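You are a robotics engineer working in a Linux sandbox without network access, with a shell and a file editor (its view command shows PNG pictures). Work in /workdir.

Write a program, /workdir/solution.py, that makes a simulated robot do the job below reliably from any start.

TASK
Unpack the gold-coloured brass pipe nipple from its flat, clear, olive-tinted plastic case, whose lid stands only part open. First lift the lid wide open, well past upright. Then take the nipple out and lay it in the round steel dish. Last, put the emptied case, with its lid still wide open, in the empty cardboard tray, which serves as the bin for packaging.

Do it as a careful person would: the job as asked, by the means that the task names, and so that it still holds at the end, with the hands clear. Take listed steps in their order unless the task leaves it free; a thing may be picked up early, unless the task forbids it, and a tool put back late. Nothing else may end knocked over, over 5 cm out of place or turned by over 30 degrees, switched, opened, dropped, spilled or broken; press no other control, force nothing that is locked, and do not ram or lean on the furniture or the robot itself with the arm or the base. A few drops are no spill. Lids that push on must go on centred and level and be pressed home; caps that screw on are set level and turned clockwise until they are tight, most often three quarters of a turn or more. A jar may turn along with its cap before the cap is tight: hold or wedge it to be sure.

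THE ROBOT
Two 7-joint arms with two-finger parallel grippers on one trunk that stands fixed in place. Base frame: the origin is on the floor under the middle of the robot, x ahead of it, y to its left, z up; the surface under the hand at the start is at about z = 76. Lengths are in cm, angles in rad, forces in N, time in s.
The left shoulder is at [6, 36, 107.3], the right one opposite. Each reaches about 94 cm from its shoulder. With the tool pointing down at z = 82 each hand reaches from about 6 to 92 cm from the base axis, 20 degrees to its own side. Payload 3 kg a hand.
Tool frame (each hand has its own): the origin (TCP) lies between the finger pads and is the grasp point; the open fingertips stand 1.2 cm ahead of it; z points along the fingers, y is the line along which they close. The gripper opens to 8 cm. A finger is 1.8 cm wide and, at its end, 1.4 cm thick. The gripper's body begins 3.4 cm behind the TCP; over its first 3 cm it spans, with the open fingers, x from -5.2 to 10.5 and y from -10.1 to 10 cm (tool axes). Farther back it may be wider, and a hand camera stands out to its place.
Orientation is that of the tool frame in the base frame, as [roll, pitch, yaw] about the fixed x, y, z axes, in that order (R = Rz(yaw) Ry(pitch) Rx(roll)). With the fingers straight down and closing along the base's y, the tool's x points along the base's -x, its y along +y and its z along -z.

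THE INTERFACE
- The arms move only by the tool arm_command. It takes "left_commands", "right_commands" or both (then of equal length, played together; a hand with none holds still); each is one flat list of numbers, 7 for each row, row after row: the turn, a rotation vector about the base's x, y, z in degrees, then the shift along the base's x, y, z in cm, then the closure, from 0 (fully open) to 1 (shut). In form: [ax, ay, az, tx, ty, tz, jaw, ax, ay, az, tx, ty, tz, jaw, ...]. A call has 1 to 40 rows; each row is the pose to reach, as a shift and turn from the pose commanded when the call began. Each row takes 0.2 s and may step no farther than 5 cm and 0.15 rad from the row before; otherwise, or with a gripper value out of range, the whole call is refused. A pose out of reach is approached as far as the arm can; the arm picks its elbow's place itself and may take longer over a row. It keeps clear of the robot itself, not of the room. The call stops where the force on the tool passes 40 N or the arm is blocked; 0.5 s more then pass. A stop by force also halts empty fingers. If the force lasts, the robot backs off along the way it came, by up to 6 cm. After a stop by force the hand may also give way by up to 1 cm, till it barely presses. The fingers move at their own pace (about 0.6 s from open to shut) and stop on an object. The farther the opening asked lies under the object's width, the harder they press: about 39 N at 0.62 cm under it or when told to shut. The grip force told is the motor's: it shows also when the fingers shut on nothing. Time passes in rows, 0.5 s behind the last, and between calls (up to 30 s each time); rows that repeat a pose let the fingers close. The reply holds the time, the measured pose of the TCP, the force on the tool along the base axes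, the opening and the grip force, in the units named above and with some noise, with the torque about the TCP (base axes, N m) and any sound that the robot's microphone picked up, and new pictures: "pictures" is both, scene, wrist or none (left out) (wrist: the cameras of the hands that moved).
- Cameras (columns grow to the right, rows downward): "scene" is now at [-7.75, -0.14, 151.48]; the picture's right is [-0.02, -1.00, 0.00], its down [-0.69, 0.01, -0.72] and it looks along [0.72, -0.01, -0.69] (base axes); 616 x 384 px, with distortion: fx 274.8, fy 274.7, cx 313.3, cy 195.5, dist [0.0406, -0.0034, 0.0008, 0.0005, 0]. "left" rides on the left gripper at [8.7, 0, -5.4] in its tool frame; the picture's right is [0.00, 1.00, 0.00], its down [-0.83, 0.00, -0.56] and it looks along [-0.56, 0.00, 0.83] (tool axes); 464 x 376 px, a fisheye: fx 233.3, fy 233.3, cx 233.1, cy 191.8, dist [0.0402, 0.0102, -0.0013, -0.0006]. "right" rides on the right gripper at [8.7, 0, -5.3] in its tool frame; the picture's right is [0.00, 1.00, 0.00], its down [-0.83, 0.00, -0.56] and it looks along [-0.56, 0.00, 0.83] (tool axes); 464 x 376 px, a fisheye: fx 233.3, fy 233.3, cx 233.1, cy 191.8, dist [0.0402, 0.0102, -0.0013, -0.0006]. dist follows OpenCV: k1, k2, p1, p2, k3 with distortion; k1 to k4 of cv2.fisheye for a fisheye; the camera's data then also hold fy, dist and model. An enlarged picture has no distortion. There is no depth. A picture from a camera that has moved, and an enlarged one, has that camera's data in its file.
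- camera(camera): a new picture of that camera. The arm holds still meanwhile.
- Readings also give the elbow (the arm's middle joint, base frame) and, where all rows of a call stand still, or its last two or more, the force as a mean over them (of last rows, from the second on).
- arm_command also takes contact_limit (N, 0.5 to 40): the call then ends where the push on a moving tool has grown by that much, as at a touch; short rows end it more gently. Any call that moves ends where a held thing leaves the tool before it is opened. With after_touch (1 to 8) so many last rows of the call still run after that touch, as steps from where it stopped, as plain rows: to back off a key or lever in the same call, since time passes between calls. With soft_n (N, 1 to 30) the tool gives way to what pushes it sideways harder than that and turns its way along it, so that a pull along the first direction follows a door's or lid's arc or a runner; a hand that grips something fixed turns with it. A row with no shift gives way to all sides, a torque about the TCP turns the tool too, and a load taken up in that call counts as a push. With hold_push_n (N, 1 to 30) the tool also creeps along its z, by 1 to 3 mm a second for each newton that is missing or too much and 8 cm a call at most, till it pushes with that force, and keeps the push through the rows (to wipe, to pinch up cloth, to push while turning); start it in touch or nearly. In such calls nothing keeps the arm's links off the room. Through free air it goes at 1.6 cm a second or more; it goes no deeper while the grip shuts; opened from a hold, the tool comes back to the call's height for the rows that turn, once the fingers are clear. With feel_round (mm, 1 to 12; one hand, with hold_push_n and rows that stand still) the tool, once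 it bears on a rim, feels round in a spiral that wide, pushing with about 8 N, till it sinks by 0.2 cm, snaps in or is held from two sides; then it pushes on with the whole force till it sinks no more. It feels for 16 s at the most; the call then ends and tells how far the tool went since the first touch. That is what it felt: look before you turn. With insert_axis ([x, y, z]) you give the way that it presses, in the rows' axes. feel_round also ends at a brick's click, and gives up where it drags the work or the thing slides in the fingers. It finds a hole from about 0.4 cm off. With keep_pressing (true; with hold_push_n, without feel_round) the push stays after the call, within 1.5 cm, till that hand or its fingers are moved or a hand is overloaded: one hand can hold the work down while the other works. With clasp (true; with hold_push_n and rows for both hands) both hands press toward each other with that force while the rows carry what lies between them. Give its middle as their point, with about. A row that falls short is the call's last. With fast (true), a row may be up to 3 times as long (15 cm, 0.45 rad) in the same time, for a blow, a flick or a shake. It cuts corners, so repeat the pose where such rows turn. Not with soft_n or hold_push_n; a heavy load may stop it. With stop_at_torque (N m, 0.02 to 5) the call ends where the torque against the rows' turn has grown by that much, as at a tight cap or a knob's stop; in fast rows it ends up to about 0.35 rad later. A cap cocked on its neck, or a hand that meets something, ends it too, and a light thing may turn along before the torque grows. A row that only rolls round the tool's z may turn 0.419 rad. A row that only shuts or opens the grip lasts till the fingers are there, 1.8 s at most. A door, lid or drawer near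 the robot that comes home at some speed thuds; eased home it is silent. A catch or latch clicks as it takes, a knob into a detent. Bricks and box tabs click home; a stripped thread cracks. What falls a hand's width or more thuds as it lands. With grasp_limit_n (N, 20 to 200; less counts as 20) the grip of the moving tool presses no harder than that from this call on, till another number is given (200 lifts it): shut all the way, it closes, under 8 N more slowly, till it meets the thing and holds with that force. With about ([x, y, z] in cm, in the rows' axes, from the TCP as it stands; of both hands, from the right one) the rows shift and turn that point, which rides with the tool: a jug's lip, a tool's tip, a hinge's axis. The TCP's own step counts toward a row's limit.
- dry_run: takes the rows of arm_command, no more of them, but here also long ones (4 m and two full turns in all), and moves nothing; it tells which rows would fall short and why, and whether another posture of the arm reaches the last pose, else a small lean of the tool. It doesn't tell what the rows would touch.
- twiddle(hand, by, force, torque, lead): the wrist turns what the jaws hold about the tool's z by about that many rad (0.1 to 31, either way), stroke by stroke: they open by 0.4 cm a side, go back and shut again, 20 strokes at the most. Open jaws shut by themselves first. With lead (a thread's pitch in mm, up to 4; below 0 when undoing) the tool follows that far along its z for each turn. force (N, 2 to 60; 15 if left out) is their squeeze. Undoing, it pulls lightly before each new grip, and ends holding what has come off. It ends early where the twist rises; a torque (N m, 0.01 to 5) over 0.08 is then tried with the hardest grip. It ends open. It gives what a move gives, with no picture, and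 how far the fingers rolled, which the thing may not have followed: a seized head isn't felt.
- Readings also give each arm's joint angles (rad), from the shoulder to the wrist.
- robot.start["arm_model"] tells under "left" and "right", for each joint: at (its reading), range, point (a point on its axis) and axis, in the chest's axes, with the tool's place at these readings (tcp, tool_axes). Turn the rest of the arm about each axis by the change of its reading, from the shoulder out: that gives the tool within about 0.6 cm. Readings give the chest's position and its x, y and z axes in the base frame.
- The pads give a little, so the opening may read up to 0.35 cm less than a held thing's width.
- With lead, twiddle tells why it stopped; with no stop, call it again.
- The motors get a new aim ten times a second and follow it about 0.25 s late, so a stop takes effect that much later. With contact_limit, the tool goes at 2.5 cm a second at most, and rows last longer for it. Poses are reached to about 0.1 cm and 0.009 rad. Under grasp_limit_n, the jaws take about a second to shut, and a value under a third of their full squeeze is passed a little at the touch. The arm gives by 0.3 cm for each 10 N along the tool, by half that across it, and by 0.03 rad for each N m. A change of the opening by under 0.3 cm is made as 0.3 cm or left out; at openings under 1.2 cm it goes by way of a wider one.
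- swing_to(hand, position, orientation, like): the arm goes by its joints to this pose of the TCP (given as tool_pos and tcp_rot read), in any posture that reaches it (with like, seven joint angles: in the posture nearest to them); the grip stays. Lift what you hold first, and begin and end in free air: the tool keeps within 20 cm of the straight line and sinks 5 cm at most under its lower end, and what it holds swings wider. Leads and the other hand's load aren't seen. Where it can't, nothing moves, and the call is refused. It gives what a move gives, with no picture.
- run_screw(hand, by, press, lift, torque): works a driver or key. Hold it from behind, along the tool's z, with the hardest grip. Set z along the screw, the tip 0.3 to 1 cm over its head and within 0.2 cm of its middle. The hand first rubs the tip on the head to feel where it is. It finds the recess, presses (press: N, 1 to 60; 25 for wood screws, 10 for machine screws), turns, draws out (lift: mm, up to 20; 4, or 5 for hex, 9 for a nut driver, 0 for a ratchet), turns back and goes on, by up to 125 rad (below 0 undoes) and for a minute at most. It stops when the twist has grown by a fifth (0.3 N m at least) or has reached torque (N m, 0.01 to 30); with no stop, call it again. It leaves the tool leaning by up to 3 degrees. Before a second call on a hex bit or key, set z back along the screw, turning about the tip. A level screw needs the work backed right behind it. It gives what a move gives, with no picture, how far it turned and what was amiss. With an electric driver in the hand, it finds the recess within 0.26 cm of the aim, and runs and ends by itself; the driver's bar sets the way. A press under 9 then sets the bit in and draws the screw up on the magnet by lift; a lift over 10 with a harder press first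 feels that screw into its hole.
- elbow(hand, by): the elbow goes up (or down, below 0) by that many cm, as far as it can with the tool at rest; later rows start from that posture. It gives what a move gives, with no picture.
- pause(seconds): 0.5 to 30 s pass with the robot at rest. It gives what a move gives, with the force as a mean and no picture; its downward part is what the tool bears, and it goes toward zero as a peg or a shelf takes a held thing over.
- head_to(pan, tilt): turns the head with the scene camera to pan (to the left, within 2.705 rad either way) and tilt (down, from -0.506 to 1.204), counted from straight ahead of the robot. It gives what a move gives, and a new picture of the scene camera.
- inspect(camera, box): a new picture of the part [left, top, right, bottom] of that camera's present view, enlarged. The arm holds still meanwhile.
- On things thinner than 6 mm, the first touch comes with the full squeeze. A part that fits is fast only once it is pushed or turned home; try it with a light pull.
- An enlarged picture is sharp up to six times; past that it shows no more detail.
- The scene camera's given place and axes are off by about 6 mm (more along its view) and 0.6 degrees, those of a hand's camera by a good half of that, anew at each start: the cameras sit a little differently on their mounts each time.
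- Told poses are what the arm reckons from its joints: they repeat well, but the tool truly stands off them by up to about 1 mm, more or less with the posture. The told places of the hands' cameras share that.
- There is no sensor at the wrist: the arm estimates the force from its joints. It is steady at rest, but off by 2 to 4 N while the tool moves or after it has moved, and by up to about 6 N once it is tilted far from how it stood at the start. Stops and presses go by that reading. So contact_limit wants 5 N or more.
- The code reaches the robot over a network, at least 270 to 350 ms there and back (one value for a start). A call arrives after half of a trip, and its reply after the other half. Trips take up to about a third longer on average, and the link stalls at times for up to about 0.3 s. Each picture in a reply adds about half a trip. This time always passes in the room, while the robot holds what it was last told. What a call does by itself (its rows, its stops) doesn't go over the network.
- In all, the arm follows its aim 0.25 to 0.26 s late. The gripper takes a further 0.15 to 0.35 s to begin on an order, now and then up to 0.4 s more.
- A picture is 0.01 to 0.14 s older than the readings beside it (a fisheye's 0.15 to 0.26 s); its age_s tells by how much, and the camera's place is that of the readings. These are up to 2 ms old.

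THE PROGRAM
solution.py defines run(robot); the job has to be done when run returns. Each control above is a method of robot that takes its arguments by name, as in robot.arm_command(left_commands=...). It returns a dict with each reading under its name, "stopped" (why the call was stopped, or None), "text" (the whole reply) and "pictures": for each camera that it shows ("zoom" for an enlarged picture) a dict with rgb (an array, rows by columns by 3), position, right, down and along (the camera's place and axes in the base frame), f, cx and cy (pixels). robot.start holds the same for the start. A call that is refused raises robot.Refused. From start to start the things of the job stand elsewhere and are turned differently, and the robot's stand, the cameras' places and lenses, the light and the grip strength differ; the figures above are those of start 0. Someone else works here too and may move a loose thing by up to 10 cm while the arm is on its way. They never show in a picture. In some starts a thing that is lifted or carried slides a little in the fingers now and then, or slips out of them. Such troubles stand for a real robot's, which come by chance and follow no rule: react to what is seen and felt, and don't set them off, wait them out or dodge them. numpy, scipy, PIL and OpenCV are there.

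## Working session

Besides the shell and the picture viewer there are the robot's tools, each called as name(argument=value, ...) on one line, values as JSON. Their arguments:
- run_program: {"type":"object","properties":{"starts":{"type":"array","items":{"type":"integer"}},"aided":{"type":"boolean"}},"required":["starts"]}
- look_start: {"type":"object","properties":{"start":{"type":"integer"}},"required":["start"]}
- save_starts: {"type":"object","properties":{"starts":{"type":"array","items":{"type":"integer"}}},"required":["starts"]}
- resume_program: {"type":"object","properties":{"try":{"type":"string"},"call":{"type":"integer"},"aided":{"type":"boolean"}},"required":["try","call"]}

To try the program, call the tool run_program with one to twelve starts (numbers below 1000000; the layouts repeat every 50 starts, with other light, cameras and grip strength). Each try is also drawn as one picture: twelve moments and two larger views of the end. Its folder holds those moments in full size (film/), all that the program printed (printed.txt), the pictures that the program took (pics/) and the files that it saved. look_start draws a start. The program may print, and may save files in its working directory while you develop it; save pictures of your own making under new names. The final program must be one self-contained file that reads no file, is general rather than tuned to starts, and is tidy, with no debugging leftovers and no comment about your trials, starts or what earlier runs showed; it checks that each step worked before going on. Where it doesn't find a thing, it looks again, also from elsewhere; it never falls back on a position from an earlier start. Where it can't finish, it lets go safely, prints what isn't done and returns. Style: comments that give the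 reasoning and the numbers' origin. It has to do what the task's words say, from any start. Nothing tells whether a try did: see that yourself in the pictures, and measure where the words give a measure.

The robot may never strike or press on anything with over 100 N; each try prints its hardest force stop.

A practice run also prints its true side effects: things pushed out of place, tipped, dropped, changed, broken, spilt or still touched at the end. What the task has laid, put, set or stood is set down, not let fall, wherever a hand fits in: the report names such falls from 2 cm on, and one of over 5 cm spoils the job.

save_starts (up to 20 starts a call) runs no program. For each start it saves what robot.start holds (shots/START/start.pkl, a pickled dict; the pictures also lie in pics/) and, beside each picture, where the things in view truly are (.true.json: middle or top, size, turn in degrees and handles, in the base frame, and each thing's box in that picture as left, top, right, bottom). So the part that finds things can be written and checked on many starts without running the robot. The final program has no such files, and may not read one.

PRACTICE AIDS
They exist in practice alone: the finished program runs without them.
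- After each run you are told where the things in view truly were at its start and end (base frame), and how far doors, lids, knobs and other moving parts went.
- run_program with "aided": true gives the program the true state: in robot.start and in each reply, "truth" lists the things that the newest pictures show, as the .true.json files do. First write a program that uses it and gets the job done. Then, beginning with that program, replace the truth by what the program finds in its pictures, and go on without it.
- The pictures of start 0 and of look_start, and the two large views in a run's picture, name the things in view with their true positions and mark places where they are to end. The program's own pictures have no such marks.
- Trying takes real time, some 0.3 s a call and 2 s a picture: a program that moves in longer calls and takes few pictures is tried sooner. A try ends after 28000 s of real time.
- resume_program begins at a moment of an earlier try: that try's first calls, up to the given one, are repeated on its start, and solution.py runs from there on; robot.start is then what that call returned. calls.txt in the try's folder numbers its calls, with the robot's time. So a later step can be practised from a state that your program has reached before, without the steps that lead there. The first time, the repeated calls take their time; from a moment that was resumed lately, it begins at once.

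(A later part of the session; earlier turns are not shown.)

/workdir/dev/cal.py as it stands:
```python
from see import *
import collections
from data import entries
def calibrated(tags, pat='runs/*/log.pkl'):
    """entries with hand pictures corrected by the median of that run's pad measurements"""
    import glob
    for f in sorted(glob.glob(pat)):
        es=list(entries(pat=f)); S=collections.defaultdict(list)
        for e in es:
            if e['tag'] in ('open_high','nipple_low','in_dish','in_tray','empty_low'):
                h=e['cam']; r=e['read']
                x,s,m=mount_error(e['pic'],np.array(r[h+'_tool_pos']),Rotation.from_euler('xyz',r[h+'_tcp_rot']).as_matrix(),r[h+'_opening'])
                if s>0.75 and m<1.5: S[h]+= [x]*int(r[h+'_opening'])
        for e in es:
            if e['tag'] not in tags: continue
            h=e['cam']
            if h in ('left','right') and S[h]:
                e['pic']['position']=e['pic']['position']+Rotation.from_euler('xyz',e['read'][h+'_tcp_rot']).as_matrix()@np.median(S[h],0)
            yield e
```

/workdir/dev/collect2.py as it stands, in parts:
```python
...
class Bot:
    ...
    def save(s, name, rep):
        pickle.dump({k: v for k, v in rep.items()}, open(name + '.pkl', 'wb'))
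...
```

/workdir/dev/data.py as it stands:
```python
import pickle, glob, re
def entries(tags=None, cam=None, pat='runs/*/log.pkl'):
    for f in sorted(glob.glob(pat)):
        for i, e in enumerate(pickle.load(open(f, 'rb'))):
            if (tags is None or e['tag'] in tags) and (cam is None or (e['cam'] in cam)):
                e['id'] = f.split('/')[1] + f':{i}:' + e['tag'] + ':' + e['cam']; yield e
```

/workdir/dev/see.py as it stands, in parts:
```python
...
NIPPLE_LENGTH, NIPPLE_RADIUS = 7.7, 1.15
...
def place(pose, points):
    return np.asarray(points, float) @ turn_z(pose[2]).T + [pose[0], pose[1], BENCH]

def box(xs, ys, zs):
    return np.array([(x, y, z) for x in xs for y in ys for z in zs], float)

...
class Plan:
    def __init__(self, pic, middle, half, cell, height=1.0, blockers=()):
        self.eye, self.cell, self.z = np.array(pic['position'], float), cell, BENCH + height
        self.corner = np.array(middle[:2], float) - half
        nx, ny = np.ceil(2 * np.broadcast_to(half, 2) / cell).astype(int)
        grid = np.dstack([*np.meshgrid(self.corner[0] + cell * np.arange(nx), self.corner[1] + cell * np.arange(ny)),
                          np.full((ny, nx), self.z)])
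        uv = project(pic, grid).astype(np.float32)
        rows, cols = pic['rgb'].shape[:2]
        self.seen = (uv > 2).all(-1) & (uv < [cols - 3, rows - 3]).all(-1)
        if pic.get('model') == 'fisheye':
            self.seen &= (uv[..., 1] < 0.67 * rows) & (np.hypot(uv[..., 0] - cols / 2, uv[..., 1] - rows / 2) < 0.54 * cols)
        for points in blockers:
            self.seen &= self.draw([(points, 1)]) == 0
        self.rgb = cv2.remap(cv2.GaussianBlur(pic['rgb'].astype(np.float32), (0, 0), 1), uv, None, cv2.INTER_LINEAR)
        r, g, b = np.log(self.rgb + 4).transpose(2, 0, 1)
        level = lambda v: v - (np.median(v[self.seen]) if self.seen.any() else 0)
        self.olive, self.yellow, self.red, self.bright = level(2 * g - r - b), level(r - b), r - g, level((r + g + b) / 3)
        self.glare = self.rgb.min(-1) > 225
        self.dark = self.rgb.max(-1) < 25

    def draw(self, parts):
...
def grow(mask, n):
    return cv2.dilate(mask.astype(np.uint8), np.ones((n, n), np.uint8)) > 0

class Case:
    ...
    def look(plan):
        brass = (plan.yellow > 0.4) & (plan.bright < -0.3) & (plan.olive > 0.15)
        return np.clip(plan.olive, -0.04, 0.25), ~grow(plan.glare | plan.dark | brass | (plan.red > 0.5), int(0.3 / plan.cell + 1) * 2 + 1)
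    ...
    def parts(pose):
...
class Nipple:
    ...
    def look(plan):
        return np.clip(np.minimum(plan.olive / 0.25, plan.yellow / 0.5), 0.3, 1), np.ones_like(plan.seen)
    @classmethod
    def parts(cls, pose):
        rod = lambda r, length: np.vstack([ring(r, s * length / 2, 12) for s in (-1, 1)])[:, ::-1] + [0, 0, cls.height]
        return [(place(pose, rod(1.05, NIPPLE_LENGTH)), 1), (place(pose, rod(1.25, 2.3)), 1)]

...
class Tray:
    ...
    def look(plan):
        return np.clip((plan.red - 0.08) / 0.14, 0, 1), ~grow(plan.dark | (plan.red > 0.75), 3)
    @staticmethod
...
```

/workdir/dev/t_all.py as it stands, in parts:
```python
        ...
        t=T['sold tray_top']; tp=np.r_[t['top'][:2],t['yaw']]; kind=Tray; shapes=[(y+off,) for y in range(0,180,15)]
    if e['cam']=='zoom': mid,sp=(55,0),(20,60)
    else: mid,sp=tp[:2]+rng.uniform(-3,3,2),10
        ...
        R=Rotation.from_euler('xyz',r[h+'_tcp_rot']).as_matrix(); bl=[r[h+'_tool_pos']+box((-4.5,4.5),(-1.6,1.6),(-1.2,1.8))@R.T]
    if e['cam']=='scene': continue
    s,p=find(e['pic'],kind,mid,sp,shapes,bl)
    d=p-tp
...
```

View /workdir/pics/vcase.png

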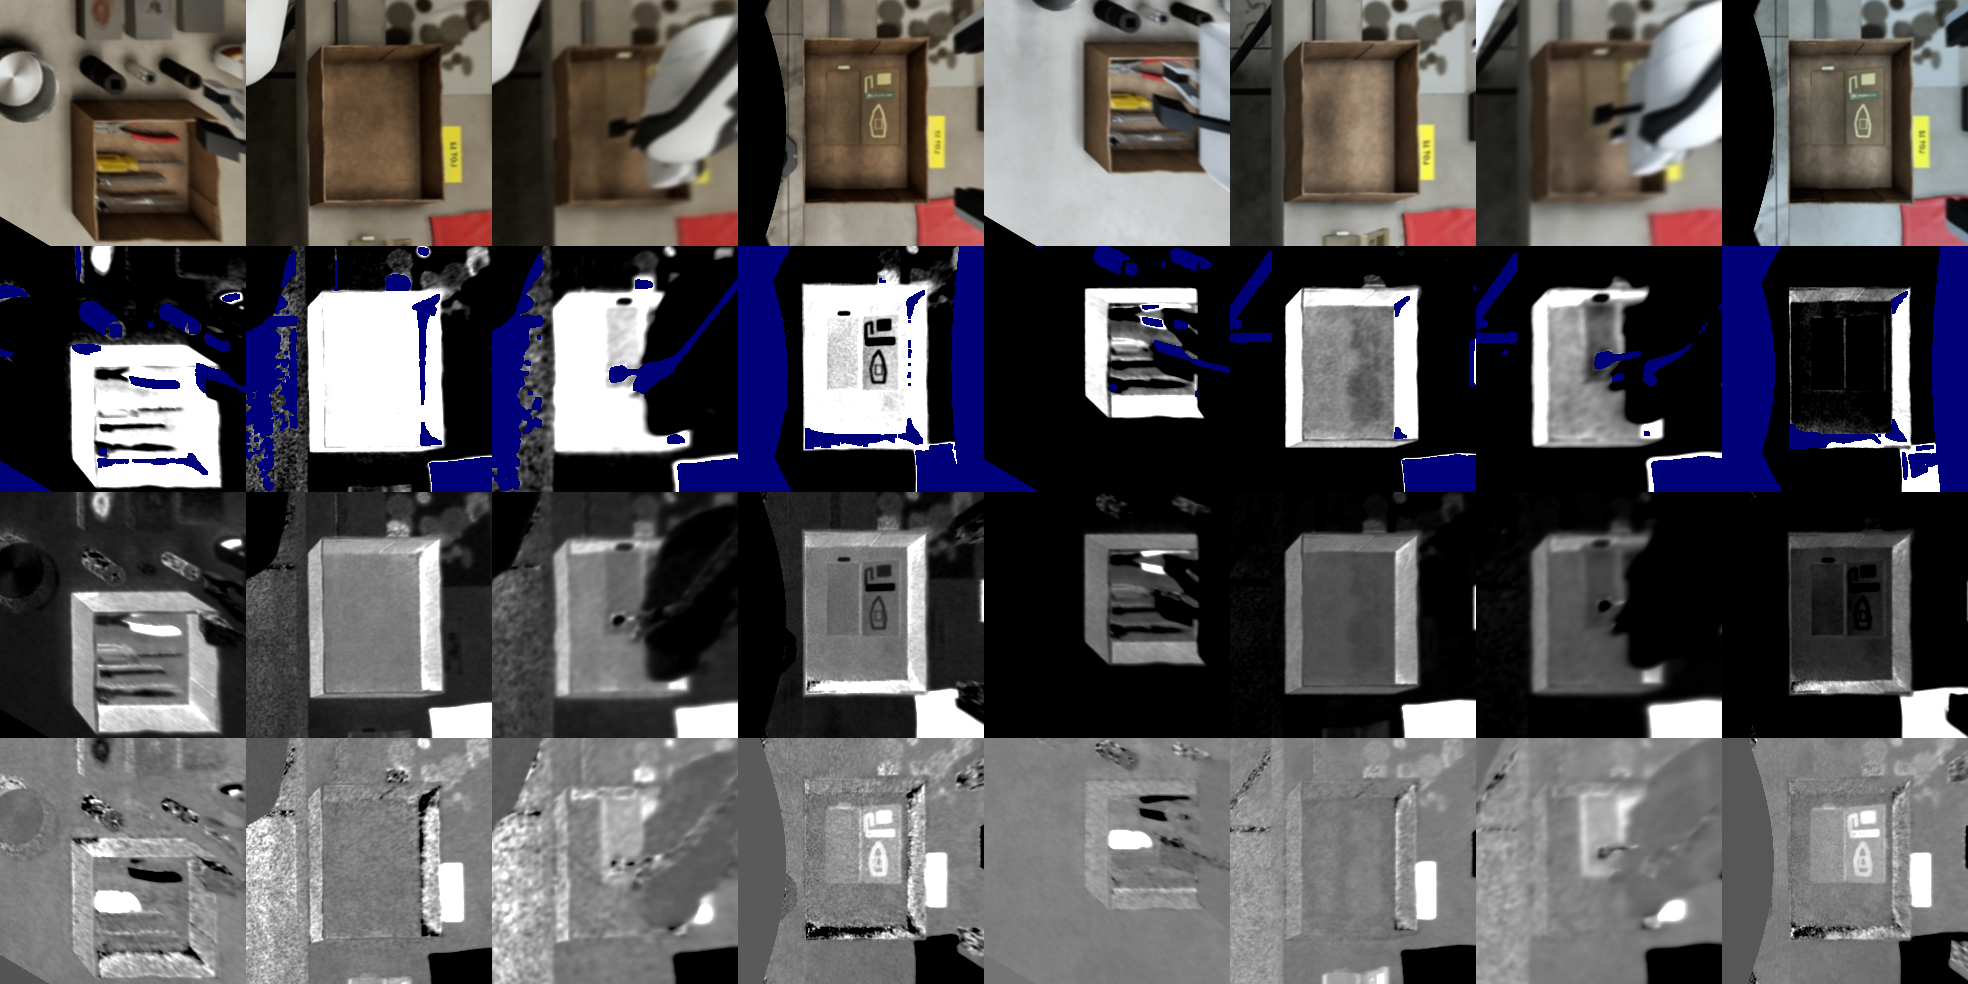

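```bash
cd /workdir && python - <<'E'
s=open('dev/see.py').read()
s=s.replace("""        level = lambda v: v - (np.median(v[self.seen]) if self.seen.any() else 0)
        self.olive, self.yellow, self.red, self.bright = level(2 * g - r - b), level(r - b), r - g, level((r + g + b) / 3)
""","""        level = lambda v, share: v - (np.percentile(v[self.seen], share) if self.seen.any() else 0)
        self.olive, self.yellow = level(2 * g - r - b, 50), level(r - b, 50)
        self.red, self.bright = level(r - g, 20), level((r + g + b) / 3, 50)
""")
s=s.replace("np.clip((plan.red - 0.08) / 0.14, 0, 1), ~grow(plan.dark | (plan.red > 0.75), 3)","np.clip((plan.red - 0.04) / 0.12, 0, 1), ~grow(plan.dark | (plan.red > 0.7), 3)")
open('dev/see.py','w').write(s)
s=open('dev/t_all.py').read()
s=s.replace("    if e['cam']=='scene': continue\n","""    if e['tag']=='over_tray':
        if h!='scene': continue
        R=Rotation.from_euler('xyz',r['right_tcp_rot']).as_matrix(); bl=[r['right_tool_pos']+b@R.T for b in (box((-6,11),(-10.5,10.5),(-35,-3.4)),box((-1.5,1.5),(-5,5),(-3.4,1.2)))]
    elif e['cam']=='scene': continue
""")
open('dev/t_all.py','w').write(s)
E
python dev/t_all.py tray surveyR,surveyL,in_tray,surveyR2,over_tray| sort -t: -k3,4 -s | cut -c1-72 | pr -2 -t -w150; python dev/t_all.py nipple open_high,nipple_low,in_dish,empty_low| sort -t: -k3,3 -s| cut -c1-72 | pr -2 -t -w150
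```

```text
009_start7:17:in_tray:right		 0.73 [-0.05 -1.03 -0.21] 0.1s	   009_start9:1:surveyL:zoom		    0.82 [23.4	92.01  0.71] 0.2s
009_start9:17:in_tray:right		 0.80 [-0.34 -0.53  0.38] 0.1s	   009_start11:1:surveyL:zoom		    0.49 [ -4.13   4.38 -89.02] 0.1
009_start8:17:in_tray:right		 0.82 [-0.09 -0.22  0.07] 0.1s	   009_start13:1:surveyL:zoom		    0.58 [21.	91.77 -0.63] 0.2s
007_start5:18:in_tray:right		 0.85 [ 0.08 -0.45  0.03] 0.1s	   009_start12:1:surveyL:zoom		    0.63 [22.52 91.57 -2.27] 0.3s
007_start1:18:in_tray:right		 0.85 [-0.15 -0.51 -0.03] 0.1s	   009_start10:1:surveyL:zoom		    0.64 [26.58 92.72 -0.76] 0.2s
007_start6:18:in_tray:right		 0.86 [ 0.14 -0.42 -0.17] 0.1s	   009_start14:1:surveyL:zoom		    0.76 [24.42 94.49  0.5 ] 0.2s
007_start4:18:in_tray:right		 0.87 [ 0.12 -0.38 -0.53] 0.1s	   007_start1:19:surveyR2:zoom		    0.85 [ 0.43 -0.29  0.06] 0.2s
007_start3:18:in_tray:right		 0.88 [-0.11 -0.57 -0.43] 0.1s	   009_start7:18:surveyR2:zoom		    0.86 [ 0.55 -0.16 -0.63] 0.2s
009_start11:17:in_tray:right		 0.72 [-0.08 -0.7  -0.47] 0.1s	   007_start3:19:surveyR2:zoom		    0.86 [ 0.67	 1.29 -1.1 ] 0.2s
009_start10:17:in_tray:right		 0.78 [-0.2  -0.44  0.11] 0.1s	   007_start5:19:surveyR2:zoom		    0.87 [-1.28	 0.16 -0.69] 0.2s
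009_start14:17:in_tray:right		 0.79 [ 0.08 -0.18  0.92] 0.1s	   007_start6:19:surveyR2:zoom		    0.89 [ 0.34 -0.79 -0.43] 0.2s
009_start12:17:in_tray:right		 0.81 [ 0.07 -0.31  0.52] 0.1s	   007_start4:19:surveyR2:zoom		    0.89 [-0.88	 0.31 -0.17] 0.2s
009_start13:17:in_tray:right		 0.83 [ 0.03 -0.15 -0.39] 0.1s	   009_start9:18:surveyR2:zoom		    0.89 [0.75 0.14 0.31] 0.1s
007_start3:16:over_tray:scene		 0.84 [ 0.38  1.43 -0.34] 0.1s	   009_start8:18:surveyR2:zoom		    0.90 [ 0.18	 1.56 -0.17] 0.2s
007_start1:16:over_tray:scene		 0.86 [ 0.18 -0.02  0.31] 0.1s	   007_start2:28:surveyR2:zoom		    0.96 [-1.	 0.44 -0.09] 0.2s
007_start6:16:over_tray:scene		 0.90 [ 0.36 -0.63 -0.25] 0.1s	   009_start10:18:surveyR2:zoom		    0.85 [ 1.42 -0.35 -1.03] 0.2s
009_start8:15:over_tray:scene		 0.93 [ 0.09  1.55 -0.08] 0.1s	   009_start11:18:surveyR2:zoom		    0.85 [-0.54	 0.18  0.29] 0.2s
009_start7:15:over_tray:scene		 0.94 [ 0.36 -0.06 -1.44] 0.1s	   009_start14:18:surveyR2:zoom		    0.86 [1.14 0.22 0.04] 0.2s
007_start5:16:over_tray:scene		 0.95 [-1.43  0.24  0.2 ] 0.1s	   009_start13:18:surveyR2:zoom		    0.87 [-0.26	 0.03  0.35] 0.2s
009_start9:15:over_tray:scene		 0.95 [0.58 0.27 0.63] 0.1s	   009_start12:18:surveyR2:zoom		    0.90 [-0.41 -0.21 -0.01] 0.2s
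007_start4:16:over_tray:scene		 0.97 [-0.77  0.36 -0.53] 0.1s	   007_start1:2:surveyR:zoom		    0.96 [ 0.42 -0.16  0.  ] 0.2s
009_start11:15:over_tray:scene		 0.93 [-0.68  0.18 -0.55] 0.1s	   009_start7:2:surveyR:zoom		    0.96 [ 0.54 -0.16 -0.29] 0.2s
009_start14:15:over_tray:scene		 0.93 [0.88 0.53 0.49] 0.1s	   007_start3:2:surveyR:zoom		    0.96 [ 0.68	 1.27 -1.03] 0.2s
009_start13:15:over_tray:scene		 0.94 [-0.4   0.2   0.19] 0.2s	   007_start2:2:surveyR:zoom		    0.96 [-1.01	 0.48 -0.13] 0.2s
009_start12:15:over_tray:scene		 0.94 [-0.55 -0.17  0.21] 0.1s	   007_start5:2:surveyR:zoom		    0.96 [-1.27	 0.18 -0.31] 0.2s
009_start10:15:over_tray:scene		 0.95 [ 1.22 -0.2  -1.2 ] 0.1s	   007_start4:2:surveyR:zoom		    0.97 [-0.93	 0.31 -0.11] 0.2s
007_start3:1:surveyL:zoom		 0.46 [ -2.63	5.59 -89.96] 0.2   009_start8:2:surveyR:zoom		    0.98 [ 0.21	 1.55 -0.45] 0.2s
007_start4:1:surveyL:zoom		 0.54 [22.14 92.    0.57] 0.2s	   007_start6:2:surveyR:zoom		    0.98 [ 0.35 -0.76 -0.34] 0.2s
009_start7:1:surveyL:zoom		 0.57 [24.48 92.82 -1.16] 0.2s	   009_start9:2:surveyR:zoom		    0.98 [0.72 0.14 0.31] 0.2s
007_start6:1:surveyL:zoom		 0.63 [24.07 91.26  0.05] 0.2s	   009_start14:2:surveyR:zoom		    0.95 [1.08 0.35 0.19] 0.1s
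009_start8:1:surveyL:zoom		 0.65 [24.31 94.13 -0.47] 0.2s	   009_start10:2:surveyR:zoom		    0.96 [ 1.43 -0.37 -1.18] 0.2s
007_start5:1:surveyL:zoom		 0.66 [23.18 94.05 -1.25] 0.2s	   009_start11:2:surveyR:zoom		    0.96 [-0.54	 0.11  0.23] 0.2s
007_start1:1:surveyL:zoom		 0.79 [24.   93.89 -0.01] 0.2s	   009_start13:2:surveyR:zoom		    0.97 [-0.27	 0.03  0.39] 0.3s
007_start2:1:surveyL:zoom		 0.81 [22.12 91.   -0.74] 0.2s	   009_start12:2:surveyR:zoom		    0.98 [-0.41 -0.18  0.07] 0.1s
007_start1:14:empty_low:right		 0.82 [-0.2   0.74  0.77] 0.1s	   009_start9:11:in_dish:left		    0.61 [0.03 0.72 0.02] 0.2s
007_start2:14:empty_low:right		 0.00 [ -0.38  -7.72 -67.26] 0.1   007_start1:6:nipple_low:left		    0.86 [ 0.07	 0.86 -1.57] 0.1s
007_start2:19:empty_low:right		 0.00 [	 4.5   -4.22 -45.38] 0.1   007_start2:6:nipple_low:left		    0.80 [ 0.13	 0.79 -0.26] 0.2s
007_start2:24:empty_low:right		 0.00 [	 3.91  -4.3  -40.27] 0.1   007_start3:6:nipple_low:left		    0.84 [ 0.08	 0.5  -0.89] 0.2s
007_start3:14:empty_low:right		 0.00 [ 14.59 -10.19 -23.35] 0.2   007_start4:6:nipple_low:left		    0.78 [ 0.21	 0.88 -1.76] 0.2s
007_start4:14:empty_low:right		 0.00 [ 0.59 -3.59  3.41] 0.2s	   007_start5:6:nipple_low:left		    0.85 [-0.04 -0.12  0.12] 0.2s
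007_start5:14:empty_low:right		 0.00 [-0.13  1.49  1.52] 0.2s	   007_start6:6:nipple_low:left		    0.81 [-0.03 -0.17  0.03] 0.2s
007_start6:14:empty_low:right		 0.00 [10.52 -5.83 27.95] 0.1s	   009_start10:6:nipple_low:left	    0.82 [ 0.09	 0.55 -0.86] 0.2s
009_start10:13:empty_low:right		 0.00 [ -2.31	1.37 -85.95] 0.1   009_start11:6:nipple_low:left	    0.82 [ 0.22	 0.78 -0.78] 0.1s
009_start11:13:empty_low:right		 0.34 [	 0.86 -13.8  -89.47] 0.1   009_start12:6:nipple_low:left	    0.84 [ 0.14 -0.13  0.84] 0.2s
009_start12:13:empty_low:right		 0.00 [ 1.32 -2.9  81.4 ] 0.1s	   009_start13:6:nipple_low:left	    0.83 [ 0.08	 0.54 -1.06] 0.3s
009_start13:13:empty_low:right		 0.00 [-1.45 -1.55 87.87] 0.1s	   009_start14:6:nipple_low:left	    0.80 [ 0.08 -0.09  0.02] 0.2s
009_start14:13:empty_low:right		 0.00 [-6.69 -2.84 87.78] 0.1s	   009_start7:6:nipple_low:left		    0.82 [-0.01 -0.14 -1.09] 0.2s
009_start7:13:empty_low:right		 0.00 [ -0.51	1.98 -86.48] 0.1   009_start8:6:nipple_low:left		    0.82 [-0.05	 0.6  -0.42] 0.2s
009_start8:13:empty_low:right		 0.00 [-0.72 -0.42 82.83] 0.1s	   009_start9:6:nipple_low:left		    0.81 [ 0.13 -0.04  0.58] 0.3s
009_start9:13:empty_low:right		 0.00 [ -1.1   -1.9  -85.07] 0.1   007_start1:5:open_high:left		    0.88 [-0.64	 0.11 -1.12] 0.1s
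007_start1:11:in_dish:left		 0.74 [-0.35  0.87  1.87] 0.2s	   007_start2:5:open_high:left		    0.80 [-0.03	 0.28  0.52] 0.2s
007_start2:11:in_dish:left		 0.67 [-0.02  0.61  0.67] 0.2s	   007_start3:5:open_high:left		    0.84 [-0.18	 0.12 -0.85] 0.2s
007_start3:11:in_dish:left		 0.75 [-0.    0.57  0.86] 0.2s	   007_start4:5:open_high:left		    0.82 [-0.2	 0.14  0.25] 0.2s
007_start4:11:in_dish:left		 0.60 [ 0.12  0.43 -4.07] 0.2s	   007_start5:5:open_high:left		    0.82 [-0.1	 0.09  0.08] 0.2s
007_start5:11:in_dish:left		 0.74 [-0.02  0.6   1.16] 0.2s	   007_start6:5:open_high:left		    0.81 [-0.05	 0.1  -1.8 ] 0.2s
007_start6:11:in_dish:left		 0.72 [-0.11  0.56  1.2 ] 0.2s	   009_start10:5:open_high:left		    0.81 [-0.26	 0.36 -0.63] 0.2s
009_start10:11:in_dish:left		 0.70 [ 0.03  0.77 -2.12] 0.2s	   009_start11:5:open_high:left		    0.83 [-0.21	 0.21 -0.94] 0.1s
009_start11:11:in_dish:left		 0.79 [-0.06  0.88  0.54] 0.2s	   009_start12:5:open_high:left		    0.81 [-0.08	 0.19  0.52] 0.1s
009_start12:11:in_dish:left		 0.72 [-0.26  0.43 -2.03] 0.2s	   009_start13:5:open_high:left		    0.80 [-0.24	 0.06 -0.82] 0.2s
009_start13:11:in_dish:left		 0.79 [ 0.12  0.4  -1.67] 0.2s	   009_start14:5:open_high:left		    0.79 [-0.12	 0.   -0.5 ] 0.3s
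009_start14:11:in_dish:left		 0.66 [ 0.12  0.62 -3.67] 0.3s	   009_start7:5:open_high:left		    0.82 [-0.31	 0.07 -1.72] 0.2s
009_start7:11:in_dish:left		 0.76 [-0.12  0.24  0.76] 0.3s	   009_start8:5:open_high:left		    0.80 [-0.05	 0.13 -0.91] 0.2s
009_start8:11:in_dish:left		 0.71 [-0.07  0.54  0.68] 0.2s	   009_start9:5:open_high:left		    0.81 [-0.1	 0.16  0.33] 0.3s
```

```bash
cd /workdir && cat > dev/v_nip.py <<'E'
import sys,time; sys.path.insert(0,'dev')
from data import *; from see import *
from cal import calibrated
from PIL import Image
cols=[]
for run in ['007_start1','007_start4','007_start6','009_start9']:
  for e in calibrated(['open_high','nipple_low','in_dish'],f'runs/{run}/log.pkl'):
    t=e['truth']['pipe nipple']; tp=np.r_[t['centre'][:2],t['yaw']]; Nipple.height=t['centre'][2]-76
    pl=Plan(e['pic'],tp,(5.5,8),0.067,Nipple.height)
    g=lambda v:np.dstack([np.clip(v*255,0,255)]*3)
    f,u=Nipple.look(pl); F=g(f); F[~(u&pl.seen)]=(0,0,120); im=pl.rgb.copy()
    d=pl.draw(Nipple.parts(tp)); im[(d>0.3)&(d<0.8)]=(0,255,0)
    cols.append(np.vstack([im,F,g(pl.yellow),g(pl.olive*2),g(pl.bright*0.4+0.6)]).astype(np.uint8))
Image.fromarray(np.hstack(cols)).save('pics/vcase.png')
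E
python dev/v_nip.py
```

```text
(no output)
```

View /workdir/pics/vcase.png

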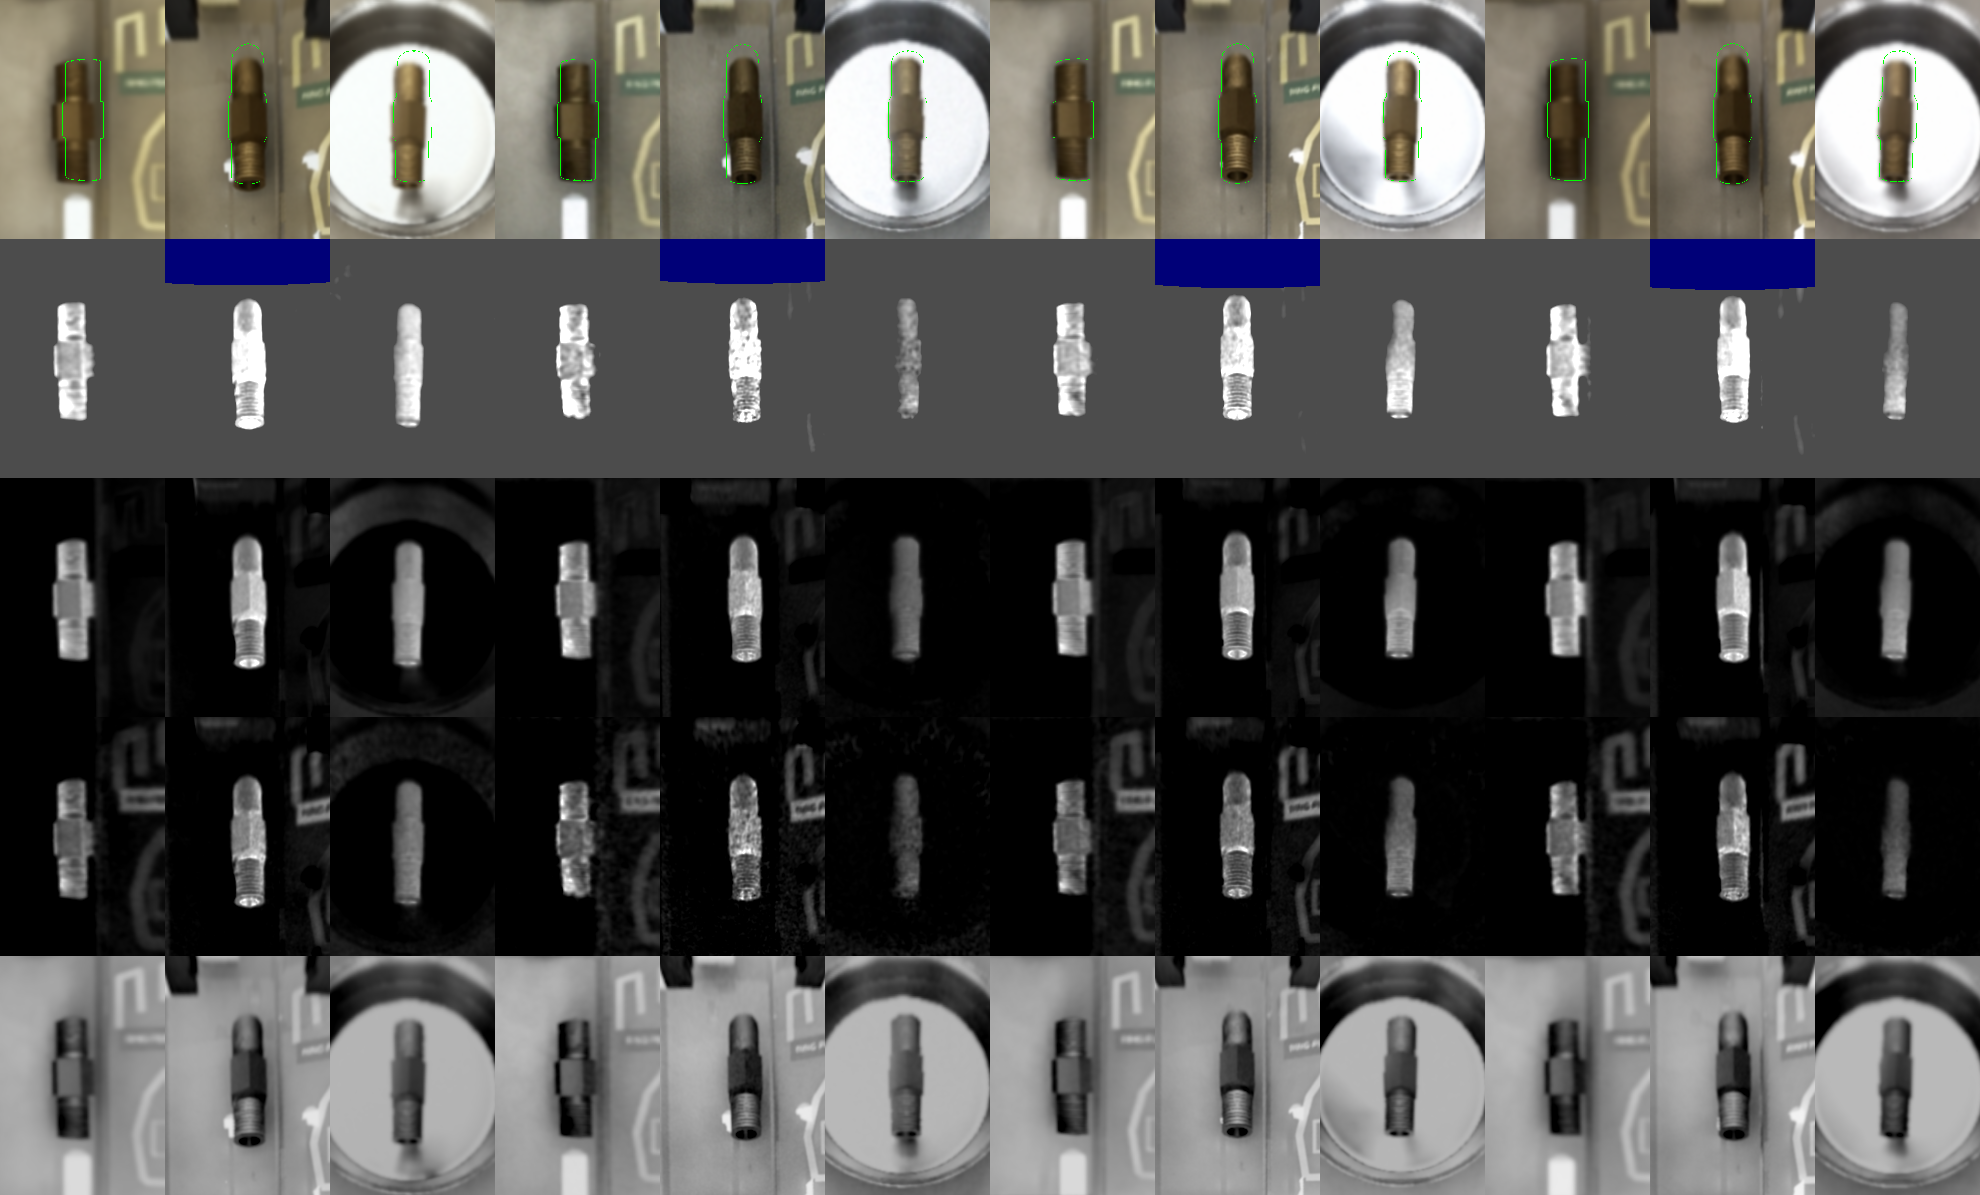

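```bash
cd /workdir && python - <<'E'
s=open('dev/see.py').read()
s=s.replace("plan.yellow / 0.5), 0.3, 1)","plan.yellow / 0.5), 0.15, 1)")
s=s.replace("[(place(pose, rod(1.05, NIPPLE_LENGTH)), 1), (place(pose, rod(1.25, 2.3)), 1)]","[(place(pose, np.vstack([rod(0.75, 7.4), rod(0.95, 2.3)])), 1), (place(pose, rod(1.15, 2.2)), 1)]")
open('dev/see.py','w').write(s)
s=open('dev/t_all.py').read()
s=s.replace("mid,sp=(55,0),(20,60)","mid,sp=(55,0),(25,70)")
open('dev/t_all.py','w').write(s)
E
python dev/t_all.py nipple open_high,nipple_low,in_dish,surveyL2,surveyR2,surveyL| sort -t: -k3,3 -s| cut -c1-72 | pr -2 -t -w150
```

```text
007_start1:11:in_dish:left		 0.90 [-0.25  0.59 -0.15] 0.3s	   007_start1:1:surveyL:zoom		    0.92 [ 0.6	 0.07 -1.65] 1.0s
007_start2:11:in_dish:left		 0.84 [-0.01  0.23  0.41] 0.2s	   007_start2:1:surveyL:zoom		    0.89 [-0.77 -0.14 -3.1 ] 0.8s
007_start3:11:in_dish:left		 0.90 [0.01 0.21 0.16] 0.2s	   007_start3:1:surveyL:zoom		    0.88 [ 1.69	 1.61 -2.96] 0.9s
007_start4:11:in_dish:left		 0.81 [-0.04  0.13 -0.55] 0.2s	   007_start4:1:surveyL:zoom		    0.81 [-0.5	-0.02 -2.54] 1.0s
007_start5:11:in_dish:left		 0.90 [-0.03  0.19 -0.44] 0.2s	   007_start5:1:surveyL:zoom		    0.83 [-0.55	 0.28 -3.03] 0.9s
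007_start6:11:in_dish:left		 0.88 [-0.1   0.23  0.72] 0.2s	   007_start6:1:surveyL:zoom		    0.86 [ 0.79 -0.99 -2.77] 0.9s
009_start10:11:in_dish:left		 0.87 [ 0.03  0.34 -0.41] 0.2s	   009_start10:1:surveyL:zoom		    0.90 [ 2.13 -0.3  -2.16] 0.8s
009_start11:11:in_dish:left		 0.92 [0.04 0.42 0.28] 0.2s	   009_start11:1:surveyL:zoom		    0.84 [-0.51	 0.4  -2.79] 0.9s
009_start12:11:in_dish:left		 0.88 [-0.09  0.13 -0.36] 0.2s	   009_start12:1:surveyL:zoom		    0.88 [-0.15 -0.4  -2.27] 0.8s
009_start13:11:in_dish:left		 0.93 [ 0.11  0.1  -0.34] 0.2s	   009_start13:1:surveyL:zoom		    0.81 [-0.18 -0.08 -0.17] 0.8s
009_start14:11:in_dish:left		 0.83 [ 0.03  0.16 -0.79] 0.2s	   009_start14:1:surveyL:zoom		    0.88 [ 1.26	 0.53 -2.35] 0.8s
009_start7:11:in_dish:left		 0.91 [-0.08 -0.14  0.46] 0.2s	   009_start7:1:surveyL:zoom		    0.82 [ 1.26 -0.16 -1.88] 0.9s
009_start8:11:in_dish:left		 0.88 [-0.01  0.23 -0.25] 0.2s	   009_start8:1:surveyL:zoom		    0.90 [ 0.58	 1.08 -2.34] 0.9s
009_start9:11:in_dish:left		 0.79 [-0.1  0.3  0.2] 0.2s	   009_start9:1:surveyL:zoom		    0.83 [ 0.73 -0.02 -1.33] 0.9s
007_start1:6:nipple_low:left		 0.93 [ 0.09  0.62 -1.61] 0.2s	   007_start1:12:surveyL2:zoom		    0.96 [ 0.07	 0.37 -2.13] 1.0s
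007_start2:6:nipple_low:left		 0.94 [ 0.13  0.3  -0.46] 0.2s	   007_start2:12:surveyL2:zoom		    0.95 [-1.21 -0.78 -4.87] 0.9s
007_start3:6:nipple_low:left		 0.94 [ 0.07  0.19 -0.6 ] 0.2s	   007_start3:12:surveyL2:zoom		    0.91 [ 2.02	 2.75 -3.54] 0.8s
007_start4:6:nipple_low:left		 0.92 [ 0.18  0.3  -2.15] 0.2s	   007_start4:12:surveyL2:zoom		    0.95 [-0.77 -0.26 -3.49] 1.0s
007_start5:6:nipple_low:left		 0.94 [-0.06  0.17 -0.39] 0.2s	   007_start5:12:surveyL2:zoom		    0.94 [-0.79	 0.63 -3.42] 0.6s
007_start6:6:nipple_low:left		 0.93 [-0.02  0.14 -0.12] 0.2s	   007_start6:12:surveyL2:zoom		    0.95 [ 0.44 -1.25 -3.99] 0.9s
009_start10:6:nipple_low:left		 0.95 [ 0.08  0.2  -0.66] 0.2s	   009_start10:12:surveyL2:zoom		    0.95 [ 2.17 -0.01 -3.36] 0.8s
009_start11:6:nipple_low:left		 0.92 [ 0.21  0.33 -0.81] 0.2s	   009_start11:12:surveyL2:zoom		    0.93 [-1.04	 0.55 -3.31] 0.8s
009_start12:6:nipple_low:left		 0.93 [ 0.1   0.16 -0.69] 0.2s	   009_start12:12:surveyL2:zoom		    0.95 [-0.66 -0.71 -3.3 ] 0.8s
009_start13:6:nipple_low:left		 0.93 [ 0.07  0.18 -0.87] 0.2s	   009_start13:12:surveyL2:zoom		    0.94 [-1.04 -0.38 -5.77] 1.0s
009_start14:6:nipple_low:left		 0.94 [ 0.04  0.25 -0.98] 0.2s	   009_start14:12:surveyL2:zoom		    0.95 [ 0.6	 0.85 -3.05] 0.9s
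009_start7:6:nipple_low:left		 0.93 [ 0.02  0.14 -0.66] 0.2s	   009_start7:12:surveyL2:zoom		    0.90 [1.19 0.08 1.4 ] 0.9s
009_start8:6:nipple_low:left		 0.93 [-0.01  0.15 -0.51] 0.2s	   009_start8:12:surveyL2:zoom		    0.96 [ 0.33	 0.95 -3.59] 0.8s
009_start9:6:nipple_low:left		 0.94 [ 0.08  0.27 -0.98] 0.2s	   009_start9:12:surveyL2:zoom		    0.95 [-0.06 -0.17 -3.13] 0.8s
007_start1:5:open_high:left		 0.96 [-0.71  0.15 -1.02] 0.3s	   007_start1:19:surveyR2:zoom		    0.96 [ 0.08	 0.35 -1.58] 0.9s
007_start2:5:open_high:left		 0.93 [-0.15  0.23 -0.65] 0.2s	   007_start2:28:surveyR2:zoom		    0.73 [ 31.12 -19.92	 85.83] 0.8
007_start3:5:open_high:left		 0.95 [-0.27  0.15 -0.78] 0.2s	   007_start3:19:surveyR2:zoom		    0.78 [ -9.51 -64.77	 -5.79] 0.9
007_start4:5:open_high:left		 0.95 [-0.2   0.12 -1.41] 0.2s	   007_start4:19:surveyR2:zoom		    0.76 [ 17.03 -17.9	-89.38] 1.0
007_start5:5:open_high:left		 0.95 [-0.16  0.14 -1.1 ] 0.2s	   007_start5:19:surveyR2:zoom		    0.73 [34.07 -9.89 85.03] 0.9s
007_start6:5:open_high:left		 0.94 [-0.11  0.03 -0.86] 0.2s	   007_start6:19:surveyR2:zoom		    0.74 [ 30.07 -33.92	 86.91] 0.7
009_start10:5:open_high:left		 0.94 [-0.34  0.24 -1.35] 0.2s	   009_start10:18:surveyR2:zoom		    0.75 [ 33.05 -19.21	 88.12] 0.8
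009_start11:5:open_high:left		 0.93 [-0.3   0.28 -0.78] 0.2s	   009_start11:18:surveyR2:zoom		    0.90 [-1.08	 0.55  0.03] 0.8s
009_start12:5:open_high:left		 0.94 [-0.17  0.2  -1.13] 0.2s	   009_start12:18:surveyR2:zoom		    0.75 [ 31.04 -19.35	 89.86] 0.8
009_start13:5:open_high:left		 0.92 [-0.32  0.17 -1.21] 0.2s	   009_start13:18:surveyR2:zoom		    0.76 [ 17.71 -27.35	 87.81] 1.0
009_start14:5:open_high:left		 0.93 [-0.25  0.04 -1.47] 0.2s	   009_start14:18:surveyR2:zoom		    0.75 [33.84 -9.19 84.55] 1.0s
009_start7:5:open_high:left		 0.94 [-0.37  0.07 -0.82] 0.2s	   009_start7:18:surveyR2:zoom		    0.78 [ 18.89 -30.24	 86.54] 0.9
009_start8:5:open_high:left		 0.92 [-0.17 -0.03 -0.6 ] 0.2s	   009_start8:18:surveyR2:zoom		    0.74 [ 33.44 -13.24 -89.26] 0.7
009_start9:5:open_high:left		 0.94 [-0.21  0.11 -1.32] 0.2s	   009_start9:18:surveyR2:zoom		    0.75 [ 31.34 -17.96	 87.88] 0.8
```

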